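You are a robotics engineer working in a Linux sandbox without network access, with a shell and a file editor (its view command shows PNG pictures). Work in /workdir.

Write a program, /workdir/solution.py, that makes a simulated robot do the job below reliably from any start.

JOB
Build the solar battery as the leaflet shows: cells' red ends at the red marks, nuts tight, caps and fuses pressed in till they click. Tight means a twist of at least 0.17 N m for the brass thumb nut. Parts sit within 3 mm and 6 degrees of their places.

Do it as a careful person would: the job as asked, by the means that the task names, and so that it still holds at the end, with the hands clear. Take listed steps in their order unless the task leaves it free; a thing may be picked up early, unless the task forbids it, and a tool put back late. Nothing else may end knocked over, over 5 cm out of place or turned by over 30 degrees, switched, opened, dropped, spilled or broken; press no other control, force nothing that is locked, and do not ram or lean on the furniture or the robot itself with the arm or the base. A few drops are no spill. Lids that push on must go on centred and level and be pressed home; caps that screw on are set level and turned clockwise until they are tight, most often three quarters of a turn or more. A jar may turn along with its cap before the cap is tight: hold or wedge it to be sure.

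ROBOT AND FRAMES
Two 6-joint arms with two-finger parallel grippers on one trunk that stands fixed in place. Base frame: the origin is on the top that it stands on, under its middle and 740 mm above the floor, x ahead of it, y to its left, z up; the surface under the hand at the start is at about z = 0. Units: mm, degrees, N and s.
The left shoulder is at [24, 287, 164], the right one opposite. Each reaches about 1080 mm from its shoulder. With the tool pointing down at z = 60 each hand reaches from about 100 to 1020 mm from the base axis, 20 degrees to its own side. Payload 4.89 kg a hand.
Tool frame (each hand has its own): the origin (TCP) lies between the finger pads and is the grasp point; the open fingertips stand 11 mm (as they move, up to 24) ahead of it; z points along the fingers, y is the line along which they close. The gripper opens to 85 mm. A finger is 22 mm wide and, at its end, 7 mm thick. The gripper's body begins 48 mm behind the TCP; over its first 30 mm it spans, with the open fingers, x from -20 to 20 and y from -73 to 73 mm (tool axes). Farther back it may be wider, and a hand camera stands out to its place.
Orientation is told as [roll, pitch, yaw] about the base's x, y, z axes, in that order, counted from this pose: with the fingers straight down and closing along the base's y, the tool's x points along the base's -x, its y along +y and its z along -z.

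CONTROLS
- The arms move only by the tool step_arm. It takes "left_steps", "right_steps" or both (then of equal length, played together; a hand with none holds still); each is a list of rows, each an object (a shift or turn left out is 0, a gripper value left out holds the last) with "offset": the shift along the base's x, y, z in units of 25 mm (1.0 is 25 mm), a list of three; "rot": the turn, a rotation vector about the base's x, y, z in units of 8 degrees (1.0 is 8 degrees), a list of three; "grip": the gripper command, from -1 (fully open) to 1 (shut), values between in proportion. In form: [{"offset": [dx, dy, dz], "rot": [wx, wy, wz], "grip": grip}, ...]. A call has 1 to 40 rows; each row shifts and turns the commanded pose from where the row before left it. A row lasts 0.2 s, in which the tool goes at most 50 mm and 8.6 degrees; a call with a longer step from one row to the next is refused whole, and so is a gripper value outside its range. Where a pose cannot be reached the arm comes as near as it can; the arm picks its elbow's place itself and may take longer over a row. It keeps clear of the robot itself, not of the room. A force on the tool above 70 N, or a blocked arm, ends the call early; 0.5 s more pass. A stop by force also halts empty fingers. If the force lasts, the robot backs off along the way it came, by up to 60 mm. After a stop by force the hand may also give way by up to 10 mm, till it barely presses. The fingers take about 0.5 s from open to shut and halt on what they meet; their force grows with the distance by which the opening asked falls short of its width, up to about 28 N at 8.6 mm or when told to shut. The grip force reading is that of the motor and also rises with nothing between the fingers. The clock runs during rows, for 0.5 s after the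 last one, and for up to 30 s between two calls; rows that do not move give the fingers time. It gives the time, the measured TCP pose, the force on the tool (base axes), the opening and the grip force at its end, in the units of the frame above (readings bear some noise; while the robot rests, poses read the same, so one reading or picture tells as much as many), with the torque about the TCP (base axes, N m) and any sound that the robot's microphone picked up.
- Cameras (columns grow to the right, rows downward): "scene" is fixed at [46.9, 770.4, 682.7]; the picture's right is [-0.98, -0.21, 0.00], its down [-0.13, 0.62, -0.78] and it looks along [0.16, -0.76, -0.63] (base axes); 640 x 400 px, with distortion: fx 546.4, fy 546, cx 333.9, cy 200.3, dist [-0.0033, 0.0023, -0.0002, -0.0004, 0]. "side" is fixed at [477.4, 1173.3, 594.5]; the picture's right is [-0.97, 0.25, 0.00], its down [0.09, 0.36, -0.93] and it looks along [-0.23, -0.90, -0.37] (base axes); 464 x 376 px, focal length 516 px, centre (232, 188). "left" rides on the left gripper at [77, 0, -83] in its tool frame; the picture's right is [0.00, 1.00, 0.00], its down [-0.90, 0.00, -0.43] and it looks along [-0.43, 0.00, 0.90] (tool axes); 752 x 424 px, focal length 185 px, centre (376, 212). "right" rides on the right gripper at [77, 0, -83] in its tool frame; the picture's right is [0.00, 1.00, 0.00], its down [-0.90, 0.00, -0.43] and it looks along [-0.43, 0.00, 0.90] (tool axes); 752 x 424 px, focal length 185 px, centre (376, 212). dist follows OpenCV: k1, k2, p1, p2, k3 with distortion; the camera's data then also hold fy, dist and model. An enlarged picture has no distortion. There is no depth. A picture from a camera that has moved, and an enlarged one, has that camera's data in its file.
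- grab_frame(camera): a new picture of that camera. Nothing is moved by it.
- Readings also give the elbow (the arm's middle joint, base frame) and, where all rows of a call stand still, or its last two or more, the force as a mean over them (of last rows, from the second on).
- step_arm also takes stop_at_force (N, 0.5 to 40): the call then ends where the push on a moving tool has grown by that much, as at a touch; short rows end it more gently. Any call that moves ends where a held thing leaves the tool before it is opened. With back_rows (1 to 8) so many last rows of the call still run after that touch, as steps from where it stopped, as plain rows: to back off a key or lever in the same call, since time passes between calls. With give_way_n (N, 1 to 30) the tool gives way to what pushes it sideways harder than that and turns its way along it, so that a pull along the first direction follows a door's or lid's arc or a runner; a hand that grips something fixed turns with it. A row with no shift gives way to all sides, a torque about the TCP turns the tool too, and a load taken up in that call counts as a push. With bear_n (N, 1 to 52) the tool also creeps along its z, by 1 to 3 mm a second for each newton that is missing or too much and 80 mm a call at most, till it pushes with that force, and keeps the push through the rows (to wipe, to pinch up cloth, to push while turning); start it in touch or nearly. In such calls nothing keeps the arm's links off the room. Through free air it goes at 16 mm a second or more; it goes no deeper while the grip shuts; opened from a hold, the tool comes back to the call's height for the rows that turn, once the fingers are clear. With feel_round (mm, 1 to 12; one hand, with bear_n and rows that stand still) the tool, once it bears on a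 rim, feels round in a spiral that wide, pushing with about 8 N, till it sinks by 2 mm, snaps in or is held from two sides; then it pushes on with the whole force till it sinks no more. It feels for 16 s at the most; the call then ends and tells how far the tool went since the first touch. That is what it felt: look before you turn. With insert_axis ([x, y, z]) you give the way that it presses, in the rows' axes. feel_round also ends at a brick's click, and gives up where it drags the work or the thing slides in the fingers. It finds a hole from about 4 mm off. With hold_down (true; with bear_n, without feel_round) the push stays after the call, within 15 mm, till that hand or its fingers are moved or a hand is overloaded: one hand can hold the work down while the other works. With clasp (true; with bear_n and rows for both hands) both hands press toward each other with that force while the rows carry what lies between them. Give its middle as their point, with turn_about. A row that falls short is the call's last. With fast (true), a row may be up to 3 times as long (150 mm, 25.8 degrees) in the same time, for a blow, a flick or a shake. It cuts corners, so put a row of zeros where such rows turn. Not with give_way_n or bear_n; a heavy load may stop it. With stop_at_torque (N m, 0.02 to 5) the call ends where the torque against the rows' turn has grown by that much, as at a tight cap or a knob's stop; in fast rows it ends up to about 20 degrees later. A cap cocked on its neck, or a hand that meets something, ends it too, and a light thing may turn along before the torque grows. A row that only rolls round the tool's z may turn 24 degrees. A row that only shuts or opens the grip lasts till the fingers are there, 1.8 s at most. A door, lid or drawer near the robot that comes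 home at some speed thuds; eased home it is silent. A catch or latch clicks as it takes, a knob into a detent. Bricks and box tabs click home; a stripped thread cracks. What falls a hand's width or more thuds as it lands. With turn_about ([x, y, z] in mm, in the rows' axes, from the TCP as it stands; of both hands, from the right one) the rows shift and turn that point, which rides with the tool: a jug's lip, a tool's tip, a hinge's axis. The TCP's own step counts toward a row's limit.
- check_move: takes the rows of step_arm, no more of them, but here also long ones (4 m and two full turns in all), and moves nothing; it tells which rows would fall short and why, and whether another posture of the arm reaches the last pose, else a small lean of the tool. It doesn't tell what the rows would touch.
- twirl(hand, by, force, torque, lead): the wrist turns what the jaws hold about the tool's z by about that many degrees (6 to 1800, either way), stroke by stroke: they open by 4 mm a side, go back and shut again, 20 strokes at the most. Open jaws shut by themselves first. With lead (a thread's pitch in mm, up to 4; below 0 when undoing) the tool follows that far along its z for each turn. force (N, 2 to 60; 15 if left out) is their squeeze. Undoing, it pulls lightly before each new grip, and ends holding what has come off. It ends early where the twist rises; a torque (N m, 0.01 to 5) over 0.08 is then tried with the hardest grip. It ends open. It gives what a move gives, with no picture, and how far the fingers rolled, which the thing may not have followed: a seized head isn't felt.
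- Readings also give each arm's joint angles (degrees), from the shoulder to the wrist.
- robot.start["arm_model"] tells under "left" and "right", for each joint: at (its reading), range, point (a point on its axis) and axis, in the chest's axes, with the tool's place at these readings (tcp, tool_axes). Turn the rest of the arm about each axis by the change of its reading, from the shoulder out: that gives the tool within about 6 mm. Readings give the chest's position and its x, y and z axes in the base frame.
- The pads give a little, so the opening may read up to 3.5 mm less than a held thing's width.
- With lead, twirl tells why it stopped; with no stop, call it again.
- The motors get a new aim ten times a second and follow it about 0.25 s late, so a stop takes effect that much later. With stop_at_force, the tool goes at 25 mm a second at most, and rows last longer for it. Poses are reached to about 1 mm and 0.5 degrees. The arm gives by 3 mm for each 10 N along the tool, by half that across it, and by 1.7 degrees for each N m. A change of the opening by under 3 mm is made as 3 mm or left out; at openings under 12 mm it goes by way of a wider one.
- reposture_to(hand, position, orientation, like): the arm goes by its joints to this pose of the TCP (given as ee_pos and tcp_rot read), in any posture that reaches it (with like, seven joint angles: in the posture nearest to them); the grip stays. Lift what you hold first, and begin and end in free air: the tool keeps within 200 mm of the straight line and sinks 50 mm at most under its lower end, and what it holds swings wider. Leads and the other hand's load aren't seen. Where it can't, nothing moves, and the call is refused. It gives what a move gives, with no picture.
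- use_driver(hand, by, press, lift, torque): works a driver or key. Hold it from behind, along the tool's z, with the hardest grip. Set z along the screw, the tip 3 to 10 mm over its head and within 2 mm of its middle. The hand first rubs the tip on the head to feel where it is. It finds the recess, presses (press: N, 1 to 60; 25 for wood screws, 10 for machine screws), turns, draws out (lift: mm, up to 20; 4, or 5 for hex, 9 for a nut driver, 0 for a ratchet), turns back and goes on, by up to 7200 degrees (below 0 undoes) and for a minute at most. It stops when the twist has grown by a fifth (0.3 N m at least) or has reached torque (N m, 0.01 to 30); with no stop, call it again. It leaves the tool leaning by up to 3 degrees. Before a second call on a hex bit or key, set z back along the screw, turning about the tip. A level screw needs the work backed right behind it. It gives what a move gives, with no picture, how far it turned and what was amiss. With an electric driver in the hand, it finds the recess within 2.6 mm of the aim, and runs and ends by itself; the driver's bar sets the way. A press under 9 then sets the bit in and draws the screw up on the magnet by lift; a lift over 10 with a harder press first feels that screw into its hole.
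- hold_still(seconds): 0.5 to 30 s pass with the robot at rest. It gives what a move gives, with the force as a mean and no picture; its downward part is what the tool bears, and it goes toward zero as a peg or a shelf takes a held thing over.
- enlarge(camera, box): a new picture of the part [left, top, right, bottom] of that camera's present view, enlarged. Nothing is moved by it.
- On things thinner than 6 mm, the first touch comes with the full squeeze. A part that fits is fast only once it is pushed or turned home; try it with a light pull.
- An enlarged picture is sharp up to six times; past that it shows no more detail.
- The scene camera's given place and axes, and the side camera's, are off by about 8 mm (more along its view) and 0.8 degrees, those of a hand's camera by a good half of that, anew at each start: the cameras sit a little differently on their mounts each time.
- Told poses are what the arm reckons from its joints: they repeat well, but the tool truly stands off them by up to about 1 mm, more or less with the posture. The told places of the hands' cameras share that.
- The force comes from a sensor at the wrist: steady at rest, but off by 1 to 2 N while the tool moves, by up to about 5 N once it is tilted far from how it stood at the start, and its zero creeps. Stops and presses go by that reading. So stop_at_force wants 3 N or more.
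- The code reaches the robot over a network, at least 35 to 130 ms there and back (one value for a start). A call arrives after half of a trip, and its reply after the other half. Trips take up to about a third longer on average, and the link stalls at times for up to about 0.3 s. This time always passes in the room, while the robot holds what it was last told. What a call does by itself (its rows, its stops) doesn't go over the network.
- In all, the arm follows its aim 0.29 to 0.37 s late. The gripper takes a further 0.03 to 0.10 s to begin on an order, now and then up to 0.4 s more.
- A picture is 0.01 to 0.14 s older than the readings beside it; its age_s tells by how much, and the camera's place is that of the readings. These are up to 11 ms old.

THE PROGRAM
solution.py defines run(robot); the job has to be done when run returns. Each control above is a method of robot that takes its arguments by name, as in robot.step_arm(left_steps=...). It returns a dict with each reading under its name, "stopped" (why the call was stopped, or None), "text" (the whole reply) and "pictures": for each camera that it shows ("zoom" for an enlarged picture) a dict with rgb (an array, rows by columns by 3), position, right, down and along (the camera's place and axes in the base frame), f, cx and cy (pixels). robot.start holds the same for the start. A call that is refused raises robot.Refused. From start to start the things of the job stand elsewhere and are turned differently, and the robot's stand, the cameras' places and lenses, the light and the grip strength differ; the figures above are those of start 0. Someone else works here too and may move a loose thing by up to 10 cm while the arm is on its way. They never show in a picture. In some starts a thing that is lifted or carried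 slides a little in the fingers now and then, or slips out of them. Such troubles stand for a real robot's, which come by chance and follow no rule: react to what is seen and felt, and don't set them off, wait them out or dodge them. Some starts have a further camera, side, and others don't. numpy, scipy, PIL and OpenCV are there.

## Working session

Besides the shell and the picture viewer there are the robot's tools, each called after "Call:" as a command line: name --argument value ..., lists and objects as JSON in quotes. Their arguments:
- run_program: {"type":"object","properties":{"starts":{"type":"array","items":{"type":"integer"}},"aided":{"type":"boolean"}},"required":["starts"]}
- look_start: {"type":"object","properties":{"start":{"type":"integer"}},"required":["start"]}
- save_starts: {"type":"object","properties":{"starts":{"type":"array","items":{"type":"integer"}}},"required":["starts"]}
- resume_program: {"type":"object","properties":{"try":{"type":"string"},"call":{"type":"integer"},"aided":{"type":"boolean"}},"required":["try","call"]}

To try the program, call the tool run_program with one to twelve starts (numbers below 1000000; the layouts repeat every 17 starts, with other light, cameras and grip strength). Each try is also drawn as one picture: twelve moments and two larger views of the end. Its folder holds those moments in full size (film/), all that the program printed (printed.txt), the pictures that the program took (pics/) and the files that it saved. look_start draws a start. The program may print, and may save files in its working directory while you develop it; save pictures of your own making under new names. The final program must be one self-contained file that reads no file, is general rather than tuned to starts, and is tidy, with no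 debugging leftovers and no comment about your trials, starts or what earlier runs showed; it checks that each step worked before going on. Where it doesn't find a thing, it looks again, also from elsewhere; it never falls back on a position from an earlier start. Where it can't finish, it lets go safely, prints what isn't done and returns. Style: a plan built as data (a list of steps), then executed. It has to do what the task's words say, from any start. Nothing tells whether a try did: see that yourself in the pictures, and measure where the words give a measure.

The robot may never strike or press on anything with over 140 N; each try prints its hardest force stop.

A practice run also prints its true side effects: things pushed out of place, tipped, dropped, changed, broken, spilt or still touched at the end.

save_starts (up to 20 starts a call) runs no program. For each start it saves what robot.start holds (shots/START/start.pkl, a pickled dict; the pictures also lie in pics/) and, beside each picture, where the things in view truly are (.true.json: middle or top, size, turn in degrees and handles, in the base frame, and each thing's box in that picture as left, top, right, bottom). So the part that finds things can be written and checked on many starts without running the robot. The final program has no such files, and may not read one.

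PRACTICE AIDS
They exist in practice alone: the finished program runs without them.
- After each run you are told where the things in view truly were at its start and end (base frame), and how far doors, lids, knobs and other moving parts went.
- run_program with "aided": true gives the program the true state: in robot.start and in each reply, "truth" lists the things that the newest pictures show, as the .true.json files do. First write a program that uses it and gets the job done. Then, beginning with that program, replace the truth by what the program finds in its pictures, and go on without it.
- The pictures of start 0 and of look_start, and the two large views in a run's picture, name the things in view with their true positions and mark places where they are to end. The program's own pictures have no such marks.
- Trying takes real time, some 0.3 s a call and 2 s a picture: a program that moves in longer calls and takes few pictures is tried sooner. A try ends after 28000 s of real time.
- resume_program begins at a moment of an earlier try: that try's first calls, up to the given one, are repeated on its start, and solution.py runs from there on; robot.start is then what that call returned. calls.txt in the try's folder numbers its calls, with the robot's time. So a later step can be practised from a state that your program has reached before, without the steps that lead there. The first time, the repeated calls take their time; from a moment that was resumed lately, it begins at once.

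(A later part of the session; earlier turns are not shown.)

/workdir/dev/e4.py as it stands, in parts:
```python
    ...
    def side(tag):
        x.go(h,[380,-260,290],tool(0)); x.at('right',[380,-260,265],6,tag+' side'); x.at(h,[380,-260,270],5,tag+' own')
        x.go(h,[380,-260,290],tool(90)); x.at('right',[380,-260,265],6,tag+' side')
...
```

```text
Not done: last cell, clamp bar, red busbar, first orange busbar, second orange busbar, black busbar, nut 1, red cap, black cap, green fuse, yellow fuse, guard
[c1061] real 4238 cpu 1555 MB 157 robot 1953.40

start 13: the program ran to its end; ended at 4140 s after 2119 calls; force stops 0; side effects: pack cell was dropped, not set down; picture: runs/025_start13/film.png
truly, at the start (base frame, mm): battery base middle [311.0, -83.0, 51.0], turned -9.0 degrees; blue battery cell middle [450.0, 325.0, 52.0], turned -90.0 degrees; blue battery cell middle [450.0, 245.0, 52.0], turned -90.0 degrees; blue battery cell middle [450.0, 165.0, 52.0], turned -90.0 degrees; red busbar middle [326.0, 145.0, 11.0], turned 20.0 degrees; orange busbar middle [325.0, 335.0, 11.0], turned 0.0 degrees; orange busbar middle [277.0, 58.0, 5.0], turned 105.0 degrees; black busbar middle [325.0, 275.0, 11.0], turned 0.0 degrees; white clamp bar middle [365.0, -315.0, 11.0], turned 0.0 degrees; clear terminal guard middle [365.0, -425.0, 41.0], turned 0.0 degrees; brass thumb nut middle [252.0, 368.0, 15.0], turned 119.0 degrees; brass thumb nut middle [125.0, 291.0, 9.0], turned -161.0 degrees; brass thumb nut middle [74.0, 160.0, 9.0], turned -79.0 degrees; brass thumb nut middle [262.0, 194.0, 15.0], turned 111.0 degrees; brass thumb nut middle [306.0, -268.0, 15.0], turned 19.0 degrees; red post cap middle [344.0, -260.0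, 16.0], turned 90.0 degrees
truly, at the end (base frame, mm): battery base middle [311.0, -83.0, 51.0], turned -9.0 degrees; blue battery cell middle [363.0, -92.0, 55.0], turned -8.0 degrees; blue battery cell middle [311.0, -84.0, 55.0], turned 172.0 degrees; blue battery cell middle [260.0, -75.0, 55.0], turned -9.0 degrees; red busbar middle [228.0, -105.0, 93.0], turned -8.0 degrees; orange busbar middle [333.0, -121.0, 93.0], turned -9.0 degrees; orange busbar middle [291.0, -47.0, 93.0], turned 170.0 degrees; black busbar middle [393.0, -63.0, 93.0], turned 172.0 degrees; white clamp bar middle [310.0, -83.0, 89.0], turned -9.0 degrees; clear terminal guard middle [365.0, -425.0, 41.0], turned 0.0 degrees; brass thumb nut middle [252.0, 368.0, 15.0], turned 119.0 degrees; brass thumb nut middle [254.0, -108.0, 100.0], turned -129.0 degrees; brass thumb nut middle [74.0, 159.0, 9.0], turned -79.0 degrees; brass thumb nut middle [262.0, 194.0, 15.0], turned 111.0 degrees; brass thumb nut middle [101.0, -166.0, 9.0], turned 164.0 degrees; brass thumb nut middle [306.0, -268.0, 15.0], turned 19.0 degrees
s way down
red busbar: the left hand met something on its way down
red busbar: the right hand met something on its way down
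red busbar: what was held has slipped out
red busbar: no red busbar is to be seen
red busbar: the red busbar is not where it was
red busbar: what was held has slipped out
black busbar: what was held has slipped out
black busbar: what was held has slipped out
red cap: the red cap is not where it was
red cap: what was held has slipped out
red cap: what was held has slipped out
red cap: the left hand can't get there
black cap: the black cap can't be reached
black cap: the black cap is not where it was
black cap: what was held has slipped out
black cap: the black cap is not where it was
black cap: no black cap is to be seen
black cap: no black cap is to be seen
black cap: the black cap is not where it was
black cap: no black cap is to be seen
black cap: no black cap is to be seen
black cap: no black cap is to be seen
black cap: the black cap can't be reached
black cap: the black cap is not where it was
black cap: no black cap is to be seen
black cap: no black cap is to be seen
[c1779] FAILED black cap
green fuse: what was held has slipped out
yellow fuse: the base has been moved
yellow fuse: what was held has slipped out
yellow fuse: what was held has slipped out
yellow fuse: no yellow fuse is to be seen
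yellow fuse: the right hand was stopped on its way
yellow fuse: the right hand was stopped on its way
yellow fuse: the right hand was stopped on its way
yellow fuse: the right hand was stopped on its way
yellow fuse: the right hand was stopped on its way
yellow fuse: the right hand was stopped on its way
yellow fuse: the right hand was stopped on its way
yellow fuse: the right hand was stopped on its way
[c2103] FAILED yellow fuse
guard: the right hand was stopped on its way
guard: the right hand was stopped on its way
guard: the right hand was stopped on its way
guard: the right hand was stopped on its way
guard: the right hand was stopped on its way
guard: the right hand was stopped on its way
guard: the right hand was stopped on its way
guard: the right hand was stopped on its way
guard: the right hand was stopped on its way
guard: the right hand was stopped on its way
guard: the right hand was stopped on its way
guard: the right hand was stopped on its way
guard: the right hand was stopped on its way
guard: the right hand was stopped on its way
[c2117] FAILED guard
The battery is built.
[c2119] real 6218 cpu 1051 MB 207 robot 4139.80

start 16: the program ran to its end; ended at 4598 s after 2335 calls; force stops 0; side effects: none; picture: runs/025_start16/film.png
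truly, at the start (base frame, mm): battery base middle [328.0, -50.0, 51.0], turned 92.0 degrees; blue battery cell middle [450.0, 325.0, 52.0], turned -90.0 degrees; blue battery cell middle [450.0, 245.0, 52.0], turned -90.0 degrees; blue battery cell middle [460.0, 170.0, 52.0], turned 64.0 degrees; red busbar middle [325.0, 215.0, 11.0], turned 0.0 degrees; orange busbar middle [325.0, 335.0, 11.0], turned 0.0 degrees; orange busbar middle [325.0, 155.0, 11.0], turned 0.0 degrees; black busbar middle [325.0, 275.0, 11.0], turned 0.0 degrees; white clamp bar middle [365.0, -315.0, 11.0], turned 0.0 degrees; clear terminal guard middle [365.0, -425.0, 41.0], turned 0.0 degrees; brass thumb nut middle [175.0, 353.0, 9.0], turned 108.0 degrees; brass thumb nut middle [170.0, 274.0, 9.0], turned 59.0 degrees; brass thumb nut middle [240.0, 215.0, 15.0], turned 90.0 degrees; brass thumb nut middle [183.0, 131.0, 9.0], turned -14.0 degrees; brass thumb nut middle [243.0, -219.0, 10.0], turned -143.0 degrees; brass thumb nut middle [292.0, -260.0, 15.0], turned 90.0 degrees
truly, at the end (base frame, mm): battery base middle [328.0, -50.0, 51.0], turned 92.0 degrees; blue battery cell middle [330.0, -102.0, 55.0], turned 91.0 degrees; blue battery cell middle [326.0, 2.0, 55.0], turned 92.0 degrees; blue battery cell middle [327.0, -51.0, 55.0], turned -88.0 degrees; red busbar middle [364.0, -127.0, 93.0], turned -89.0 degrees; orange busbar middle [359.0, -23.0, 93.0], turned -89.0 degrees; orange busbar middle [296.0, -77.0, 93.0], turned -88.0 degrees; black busbar middle [292.0, 27.0, 93.0], turned -88.0 degrees; white clamp bar middle [429.0, -98.0, 9.0], turned 77.0 degrees; clear terminal guard middle [365.0, -425.0, 41.0], turned 0.0 degrees; brass thumb nut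 middle [431.0, 36.0, 9.0], turned 179.0 degrees; brass thumb nut middle [170.0, 274.0, 9.0], turned 59.0 degrees; brass thumb nut middle [363.0, -101.0, 100.0], turned 50.0 degrees; brass thumb nut middle [183.0, 131.0, 9.0], turned -14.0 degrees; brass thumb nut middle [243.0, -220.0, 10.0], turned -143.0 degrees; brass thumb nut middle [338.0, -158.0, 99.0], turned 128.0 degrees
s held has slipped out
nut 1: what was held has slipped out
black cap: what was held has slipped out
black cap: the black cap can't be reached
black cap: the black cap can't be reached
black cap: the black cap can't be reached
black cap: the black cap can't be reached
black cap: the black cap can't be reached
black cap: the black cap can't be reached
black cap: the black cap can't be reached
black cap: the black cap can't be reached
black cap: the black cap can't be reached
black cap: the black cap can't be reached
black cap: the black cap can't be reached
black cap: the black cap can't be reached
black cap: the black cap can't be reached
[c1291] FAILED black cap
green fuse: no green fuse is to be seen
green fuse: no green fuse is to be seen
green fuse: no green fuse is to be seen
green fuse: no green fuse is to be seen
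green fuse: no green fuse is to be seen
green fuse: no green fuse is to be seen
green fuse: no green fuse is to be seen
green fuse: no green fuse is to be seen
green fuse: no green fuse is to be seen
green fuse: no green fuse is to be seen
green fuse: no green fuse is to be seen
green fuse: no green fuse is to be seen
green fuse: no green fuse is to be seen
green fuse: no green fuse is to be seen
[c1851] FAILED green fuse
yellow fuse: no yellow fuse is to be seen
yellow fuse: no yellow fuse is to be seen
yellow fuse: no yellow fuse is to be seen
yellow fuse: no yellow fuse is to be seen
yellow fuse: no yellow fuse is to be seen
yellow fuse: no yellow fuse is to be seen
yellow fuse: no yellow fuse is to be seen
yellow fuse: no yellow fuse is to be seen
yellow fuse: no yellow fuse is to be seen
yellow fuse: no yellow fuse is to be seen
yellow fuse: no yellow fuse is to be seen
yellow fuse: no yellow fuse is to be seen
yellow fuse: the right hand was stopped on its way
yellow fuse: the right hand was stopped on its way
[c2333] FAILED yellow fuse
guard: no camera gets near the guard
guard: no camera gets near the guard
guard: no camera gets near the guard
guard: no camera gets near the guard
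guard: no camera gets near the guard
guard: no camera gets near the guard
guard: no camera gets near the guard
guard: no camera gets near the guard
guard: no camera gets near the guard
guard: no camera gets near the guard
guard: no camera gets near the guard
guard: no camera gets near the guard
guard: no camera gets near the guard
guard: no camera gets near the guard
[c2333] FAILED guard
The battery is built.
[c2335] real 7141 cpu 1729 MB 183 robot 4598.00
```

```bash
cd /workdir
for s in 9 13 16; do echo "## $s"; grep -m1 -B7 -A3 'stopped on its way' runs/025_start$s/trace.txt | cut -c1-330; done; grep -m2 -B1 'refused' runs/025_start9/trace.txt | cut -c1-330
```

```text
## 9
[c396 v76]      l step_ 24  [167.5,730.6,271.4] [-0.2,-0.2,47.3] F [0.6,0.2,0.4] w 85.20
[c398 v76]      r step_ 31  [102.9,127.1,148.3] [-0.4,30.2,121.] F [-0.5,-2.7,2.6] w 50.50
[c399 v76]      r step_ 2 {'stop_at_force': 8} [102.7,127.2,138.3] [0.2,30.4,121.2] F [-0.3,-2.5,2.8] w 50.50
[c401 v77]      r step_ 11 {'stop_at_force': 6} [102.7,127.6,85.2] [-0.1,30.8,121.] F [-1.1,-2.3,2.4] w 50.50
[c402 v77]      r step_ 1  [102.7,127.9,85.3] [-0.1,30.7,121.] F [-0.2,-1.7,2.8] w 34.00
[c402 v77]   picked cell(120.2,99.2,49.5 t91 y-149 q0.85) w 34.00
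[c403 v77]      r step_ 7  [102.7,127.2,200.1] [0.,30.6,121.1] F [-1.1,-2.6,-2.5] w 34.00 right hand out of reach, approached as far as the arm can: row 7 (row 7: the arm would meet the other arm; short by 9.0 mm and 0.0 degrees)
[c403 v77]   ! attempt the right hand was stopped on its way
[c403 v77] == middle cell
[c404 v77]      r step_ 1  [102.2,127.4,199.6] [0.1,30.7,121.1] F [-0.8,-2.6,-3.3] w 34.00 right hand out of reach, approached as far as the arm can: row 1 (row 1: the arm would meet the other arm; short by 9.0 mm and 0.0 degrees)
[c405 v77]      r step_ 23 {'stop_at_force': 6} [103.,127.6,87.8] [0.1,30.7,121.1] F [-0.4,-2.5,-2.2] w 34.00
## 13
   thumb nut(262.0,194.7,14.3 t0 y34 q0.76)
   thumb nut(102.1,-166.1,11.0 t0 y10 q0.83)
   thumb nut(252.1,368.4,14.7 t0 y3 q0.79)
   yellow fuse(275.2,-116.1,83.0 t23 y172 q0.54)
   black cap(282.9,-99.1,81.7 t90 y-100 q0.50)
   black cap(234.1,-53.9,15.2 t90 y-86 q0.53)
[c2096 v510]      r step_ 13  [438.5,-42.4,394.9] [0.,0.4,0.] F [-0.4,-1.6,0.6] w 85.30 the right forearm leant on something, up to 33 N stops so far: 1 stopped in row 5 (right hand): the arm was blocked; the commanded pose is now the measured one
[c2096 v510]   ! inspect the right hand was stopped on its way
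[c2096 v510]   ! attempt the right hand was stopped on its way
[c2096 v510] == yellow fuse
[c2097 v510]      r step_ 10  [438.2,-42.8,394.4] [-0.1,0.8,0.] F [0.,-1.5,0.1] w 85.30 the right forearm leant on something, up to 57 N hardest press of base, trunk or arm so far: 49 N stops so far: 2 stopped in row 2 (right hand): the arm was blocked (forearm on something outside); the commanded pose is now the measured one
## 16
   thumb nut(430.8,35.5,11.1 t180 y23 q0.77)
   red cap(385.2,-108.9,10.7 t90 y-87 q0.75)
   black cap(406.2,-125.7,12.5 t180 y-22 q0.62)
   black cap(246.3,-719.7,20.4 t102 y-125 q0.55)
[c2331 v613]   ! attempt no yellow fuse is to be seen
[c2331 v613] == yellow fuse
[c2332 v613]      r step_ 40  [436.8,-87.3,380.7] [-0.3,0.7,-14.9] F [-2.4,-1.7,-0.7] w 85.20 the right forearm leant on something, up to 119 N hardest press of base, trunk or arm so far: 92 N stops so far: 1 stopped in row 5 (right hand): the arm was blocked; the commanded pose is now the measured one
[c2332 v613]   ! survey the right hand was stopped on its way
[c2332 v613]   ! attempt the right hand was stopped on its way
[c2332 v613] == yellow fuse
[c2333 v613]      r step_ 40  [436.2,-87.3,393.1] [-0.3,0.6,-14.9] F [-2.8,-1.1,-1.] w 85.20 the right forearm leant on something, up to 39 N hardest press of base, trunk or arm so far: 92 N stops so far: 2 stopped in row 3 (right hand): the arm was blocked (forearm on something outside); the commanded pose is now the measured o
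[c225 v56]      l step_ 12  [342.3,707.8,269.3] [0.,0.2,32.5] F [0.1,0.,0.] w 85.20
[c227 v56]   refused right [402.4,481.5,59.8] right hand would fall short: row 9, 10, 11, 12, 13 (row 9: the arm would meet the other arm; short by 26.0 mm and 3.0 degrees; another posture of the arm reaches the last pose) None
--
[c254 v59]      l step_ 12  [342.,707.7,270.8] [0.,0.3,32.3] F [0.4,0.,0.1] w 85.20
[c256 v59]   refused right [302.6,481.1,60.7] right hand would fall short: row 9, 10, 11, 12, 13 (row 9: the arm would meet the other arm; short by 35.0 mm and 4.0 degrees; another posture of the arm reaches the last pose) None
```

```bash
cd /workdir; for s in 3 13; do echo "## $s"; awk '/== clamp/{exit} 1' runs/025_start$s/trace.txt | grep 'thud\|INJECT\|choose\|left the tool\|inspect.*->' | sed 's/cpu.*//; s/stopped in.*//; s/inspect .* -> /ins /' | cut -c1-130; done
```

```text
## 3
[c84 v26]   ins cell(449.7,325.1,50.8 t0 y-90 q0.74) 
[c84 v26]   choose left cost 0.49  lean 0.01 0.03 open 50.00 to [396.,-55.,9.] 
[c92 v27]   INJECT 72.10 396.67
[c163 v47]   ins cell(449.7,245.3,50.7 t0 y-90 q0.74) 
[c163 v47]   choose left cost 0.48  lean 0.01 0.00 open 50.00 to [396.4,-54.9,9.] 
[c171 v48]   INJECT 89.57 310.94
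[c237 v66]   ins cell(321.6,-18.8,52.9 t90 y52 q0.82) 
[c237 v66]   choose left cost 10.32 staged lean 29.99 60.00 open 85 to [357.4,480.9,50.] 
[c256 v69]   ins cell(449.5,166.4,51.5 t0 y-89 q0.72) 
[c256 v69]   choose left cost 2.54  lean 0.02 0.00 open 42.00 to [394.8,-54.,9.] 
[c265 v70]      l step_ 24  [421.9,6.9,222.9] [-0.2,0.,-84.8] F [-0.2,0.6,-0.7] w 0.00 
[c329 v88]   ins cell(298.1,-52.8,52.8 t90 y60 q0.87) 
[c329 v88]   choose left cost 16.05 staged lean 30.00 60.00 open 85 to [197.4,440.9,50.] 
[c348 v91]   ins cell(219.6,479.3,49.9 t90 y151 q0.80) 
[c348 v91]   choose left cost 6.06  lean 45.16 45.00 open 50.00 to [395.4,-53.9,9.] 
[c372 v95]   ins cell(380.7,519.2,50.3 t90 y151 q0.81) 
[c372 v95]   choose left cost 6.05  lean 45.13 44.97 open 50.00 to [395.,-54.,8.9] 
[c399 v101]   ins cell(462.7,93.5,57.3 t79 y166 q0.85) 
[c399 v101]   choose left cost 8.49 staged lean 19.58 60.00 open 50.00 to [440.,520.,0.] 
[c407 v102]   INJECT 219.45 456.50
[c408 v102]      l step_ 14  [516.5,385.7,260.2] [-33.5,21.3,-14.4] F [0.1,-0.7,0.4] w 45.60 heard: thud
[c416 v104]   ins cell(539.6,319.1,52.1 t9 y-66 q0.72) 
[c422 v106]   ins cell(539.3,318.6,52.1 t9 y-66 q0.78) 
[c422 v106]   choose left cost 2.16  lean 9.28 0.08 open 50.00 to [348.6,-30.6,9.2] 
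[c449 v112]   ins cell(213.8,468.5,44.9 t0 y151 q0.79) 
[c449 v112]   choose left cost 7.26  lean 44.98 45.02 open 50.00 to [301.9,-7.3,8.7] 
[c457 v113]   INJECT 153.69 556.99
[c478 v119]   ins cell(463.3,138.3,24.9 t87 y98 q0.83) 
[c484 v121]   ins cell(463.1,138.8,25.2 t90 y76 q0.75) 
[c484 v121]   choose left cost 9.59 staged lean 29.98 60.00 open 85 to [417.4,559.1,50.] 
[c492 v122]   INJECT 327.94 404.97
[c501 v124]   ins cell(513.0,214.3,25.9 t89 y166 q0.80) 
[c507 v126]   ins cell(513.1,214.3,26.5 t90 y178 q0.84) 
[c507 v126]   choose left cost 9.65 staged lean 34.30 60.00 open 85 to [357.4,559.1,50.] 
[c526 v129]   ins cell(379.6,519.5,49.9 t90 y29 q0.82) 
[c526 v129]   choose right cost 8.31  lean 45.14 44.98 open 50.00 to [301.9,-7.3,8.7] 
## 13
[c84 v26]   ins cell(450.1,244.9,51.0 t0 y-90 q0.71) 
[c84 v26]   choose left cost 0.55  lean 0.04 0.02 open 50.00 to [259.7,-75.9,9.2] 
[c92 v27]   INJECT 59.61 383.72
[c159 v47]   ins cell(450.1,164.7,51.6 t0 y-90 q0.69) 
[c159 v47]   choose left cost 0.55  lean 0.05 0.00 open 50.00 to [259.,-75.9,9.] 
[c186 v53]   ins cell(450.2,324.8,51.4 t0 y-90 q0.69) 
[c186 v53]   choose left cost 1.36  lean 0.05 0.11 open 50.00 to [311.2,-84.,9.1] 
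[c194 v54]   INJECT 194.64 450.12
[c195 v54]      l step_ 17  [400.6,32.1,225.1] [0.1,0.2,-69.9] F [-0.7,0.4,0.1] w 45.70 heard: thud
[c203 v56]   ins cell(490.9,55.9,22.7 t87 y-94 q0.90) 
[c209 v58]   ins cell(491.3,55.9,22.6 t87 y-91 q0.88) 
[c209 v58]   choose left cost 10.94 staged lean 33.67 60.00 open 85 to [437.4,480.9,50.] 
[c217 v59]   INJECT 450.78 498.35
[c218 v59]      l step_ 5  [512.7,149.4,186.1] [-13.4,27.4,-51.1] F [-0.4,-0.7,0.7] w 85.30 heard: thud
[c226 v61]   ins cell(494.2,98.0,25.6 t85 y-91 q0.73) 
[c232 v63]   ins cell(325.8,26.7,61.9 t27 y-4 q0.76) 
[c232 v63]   choose left cost 2.45  lean 26.75 0.11 open 50.00 to [311.2,-84.,9.1] 
[c259 v69]   ins cell(494.0,98.0,25.4 t86 y-89 q0.91) 
[c259 v69]   choose left cost 10.73 staged lean 36.11 60.00 open 85 to [377.4,480.9,50.] 
[c267 v70]   INJECT 311.04 475.81
[c268 v70]      l step_ 10  [485.9,310.1,179.9] [-29.3,18.4,-50.6] F [0.3,-0.5,0.9] w 85.30 heard: thud
[c276 v72]   ins cell(490.0,252.6,26.4 t90 y-175 q0.69) 
[c282 v74]   ins cell(490.0,252.2,26.0 t90 y-179 q0.80) 
[c282 v74]   choose left cost 9.87 staged lean 29.90 60.00 open 85 to [397.4,480.9,50.] 
[c301 v77]   ins cell(421.8,522.3,50.2 t90 y152 q0.82) 
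[c301 v77]   choose left cost 8.47 staged lean 29.93 60.00 open 50.00 to [400.,520.,0.] 
[c320 v80]   ins cell(399.5,519.6,45.1 t0 y-180 q0.80) 
[c320 v80]   choose left cost 1.37  lean 0.08 0.06 open 50.00 to [362.2,-91.3,9.3] 
[c328 v81]   INJECT 233.47 673.33
[c329 v81]      l step_ 20  [461.,59.3,209.8] [0.1,0.4,-56.8] F [-0.8,0.2,-0.6] w 45.70 heard: thud
[c337 v83]   ins cell(460.8,117.9,55.1 t5 y30 q0.82) 
[c343 v85]   ins cell(460.8,117.7,55.1 t5 y30 q0.74) 
[c343 v85]   choose left cost 1.80  lean 4.82 0.06 open 50.00 to [362.2,-91.3,9.3] 
[c426 v90]   ins cell(459.8,123.0,55.1 t4 y30 q0.77) 
[c426 v90]   choose left cost 1.73  lean 4.10 0.01 open 50.00 to [362.3,-91.8,9.1] 
```

```bash
cd /workdir && wc -l dev/src/*.py && cat dev/mk.sh && ls runs | tail -30 && nproc
```

```text
   70 dev/src/00_head.py
  206 dev/src/10_parts.py
  189 dev/src/20_arm.py
  551 dev/src/30_vision.py
  366 dev/src/40_room.py
  198 dev/src/50_bench.py
  316 dev/src/60_job.py
 1896 total
#!/bin/sh
# mk.sh [steps] [drop probability]: dev build with tracer
cd /workdir; cat dev/src/*.py dev/trace.py > solution.py; [ -n "$1" ] && echo "DEV_STEPS=$1" >> solution.py; [ -n "$2" ] && echo "DEV_DROP=$2" >> solution.py; python3 -m py_compile solution.py
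023_start120
023_start121
023_start123
023_start124
023_start125
023_start127
023_start128
023_start129
023_start131
023_start132
023_start133
023_start134
024_start102
024_start105
024_start109
024_start123
024_start124
024_start131
025_start0
025_start10
025_start11
025_start13
025_start16
025_start2
025_start3
025_start4
025_start6
025_start7
025_start8
025_start9
2
```

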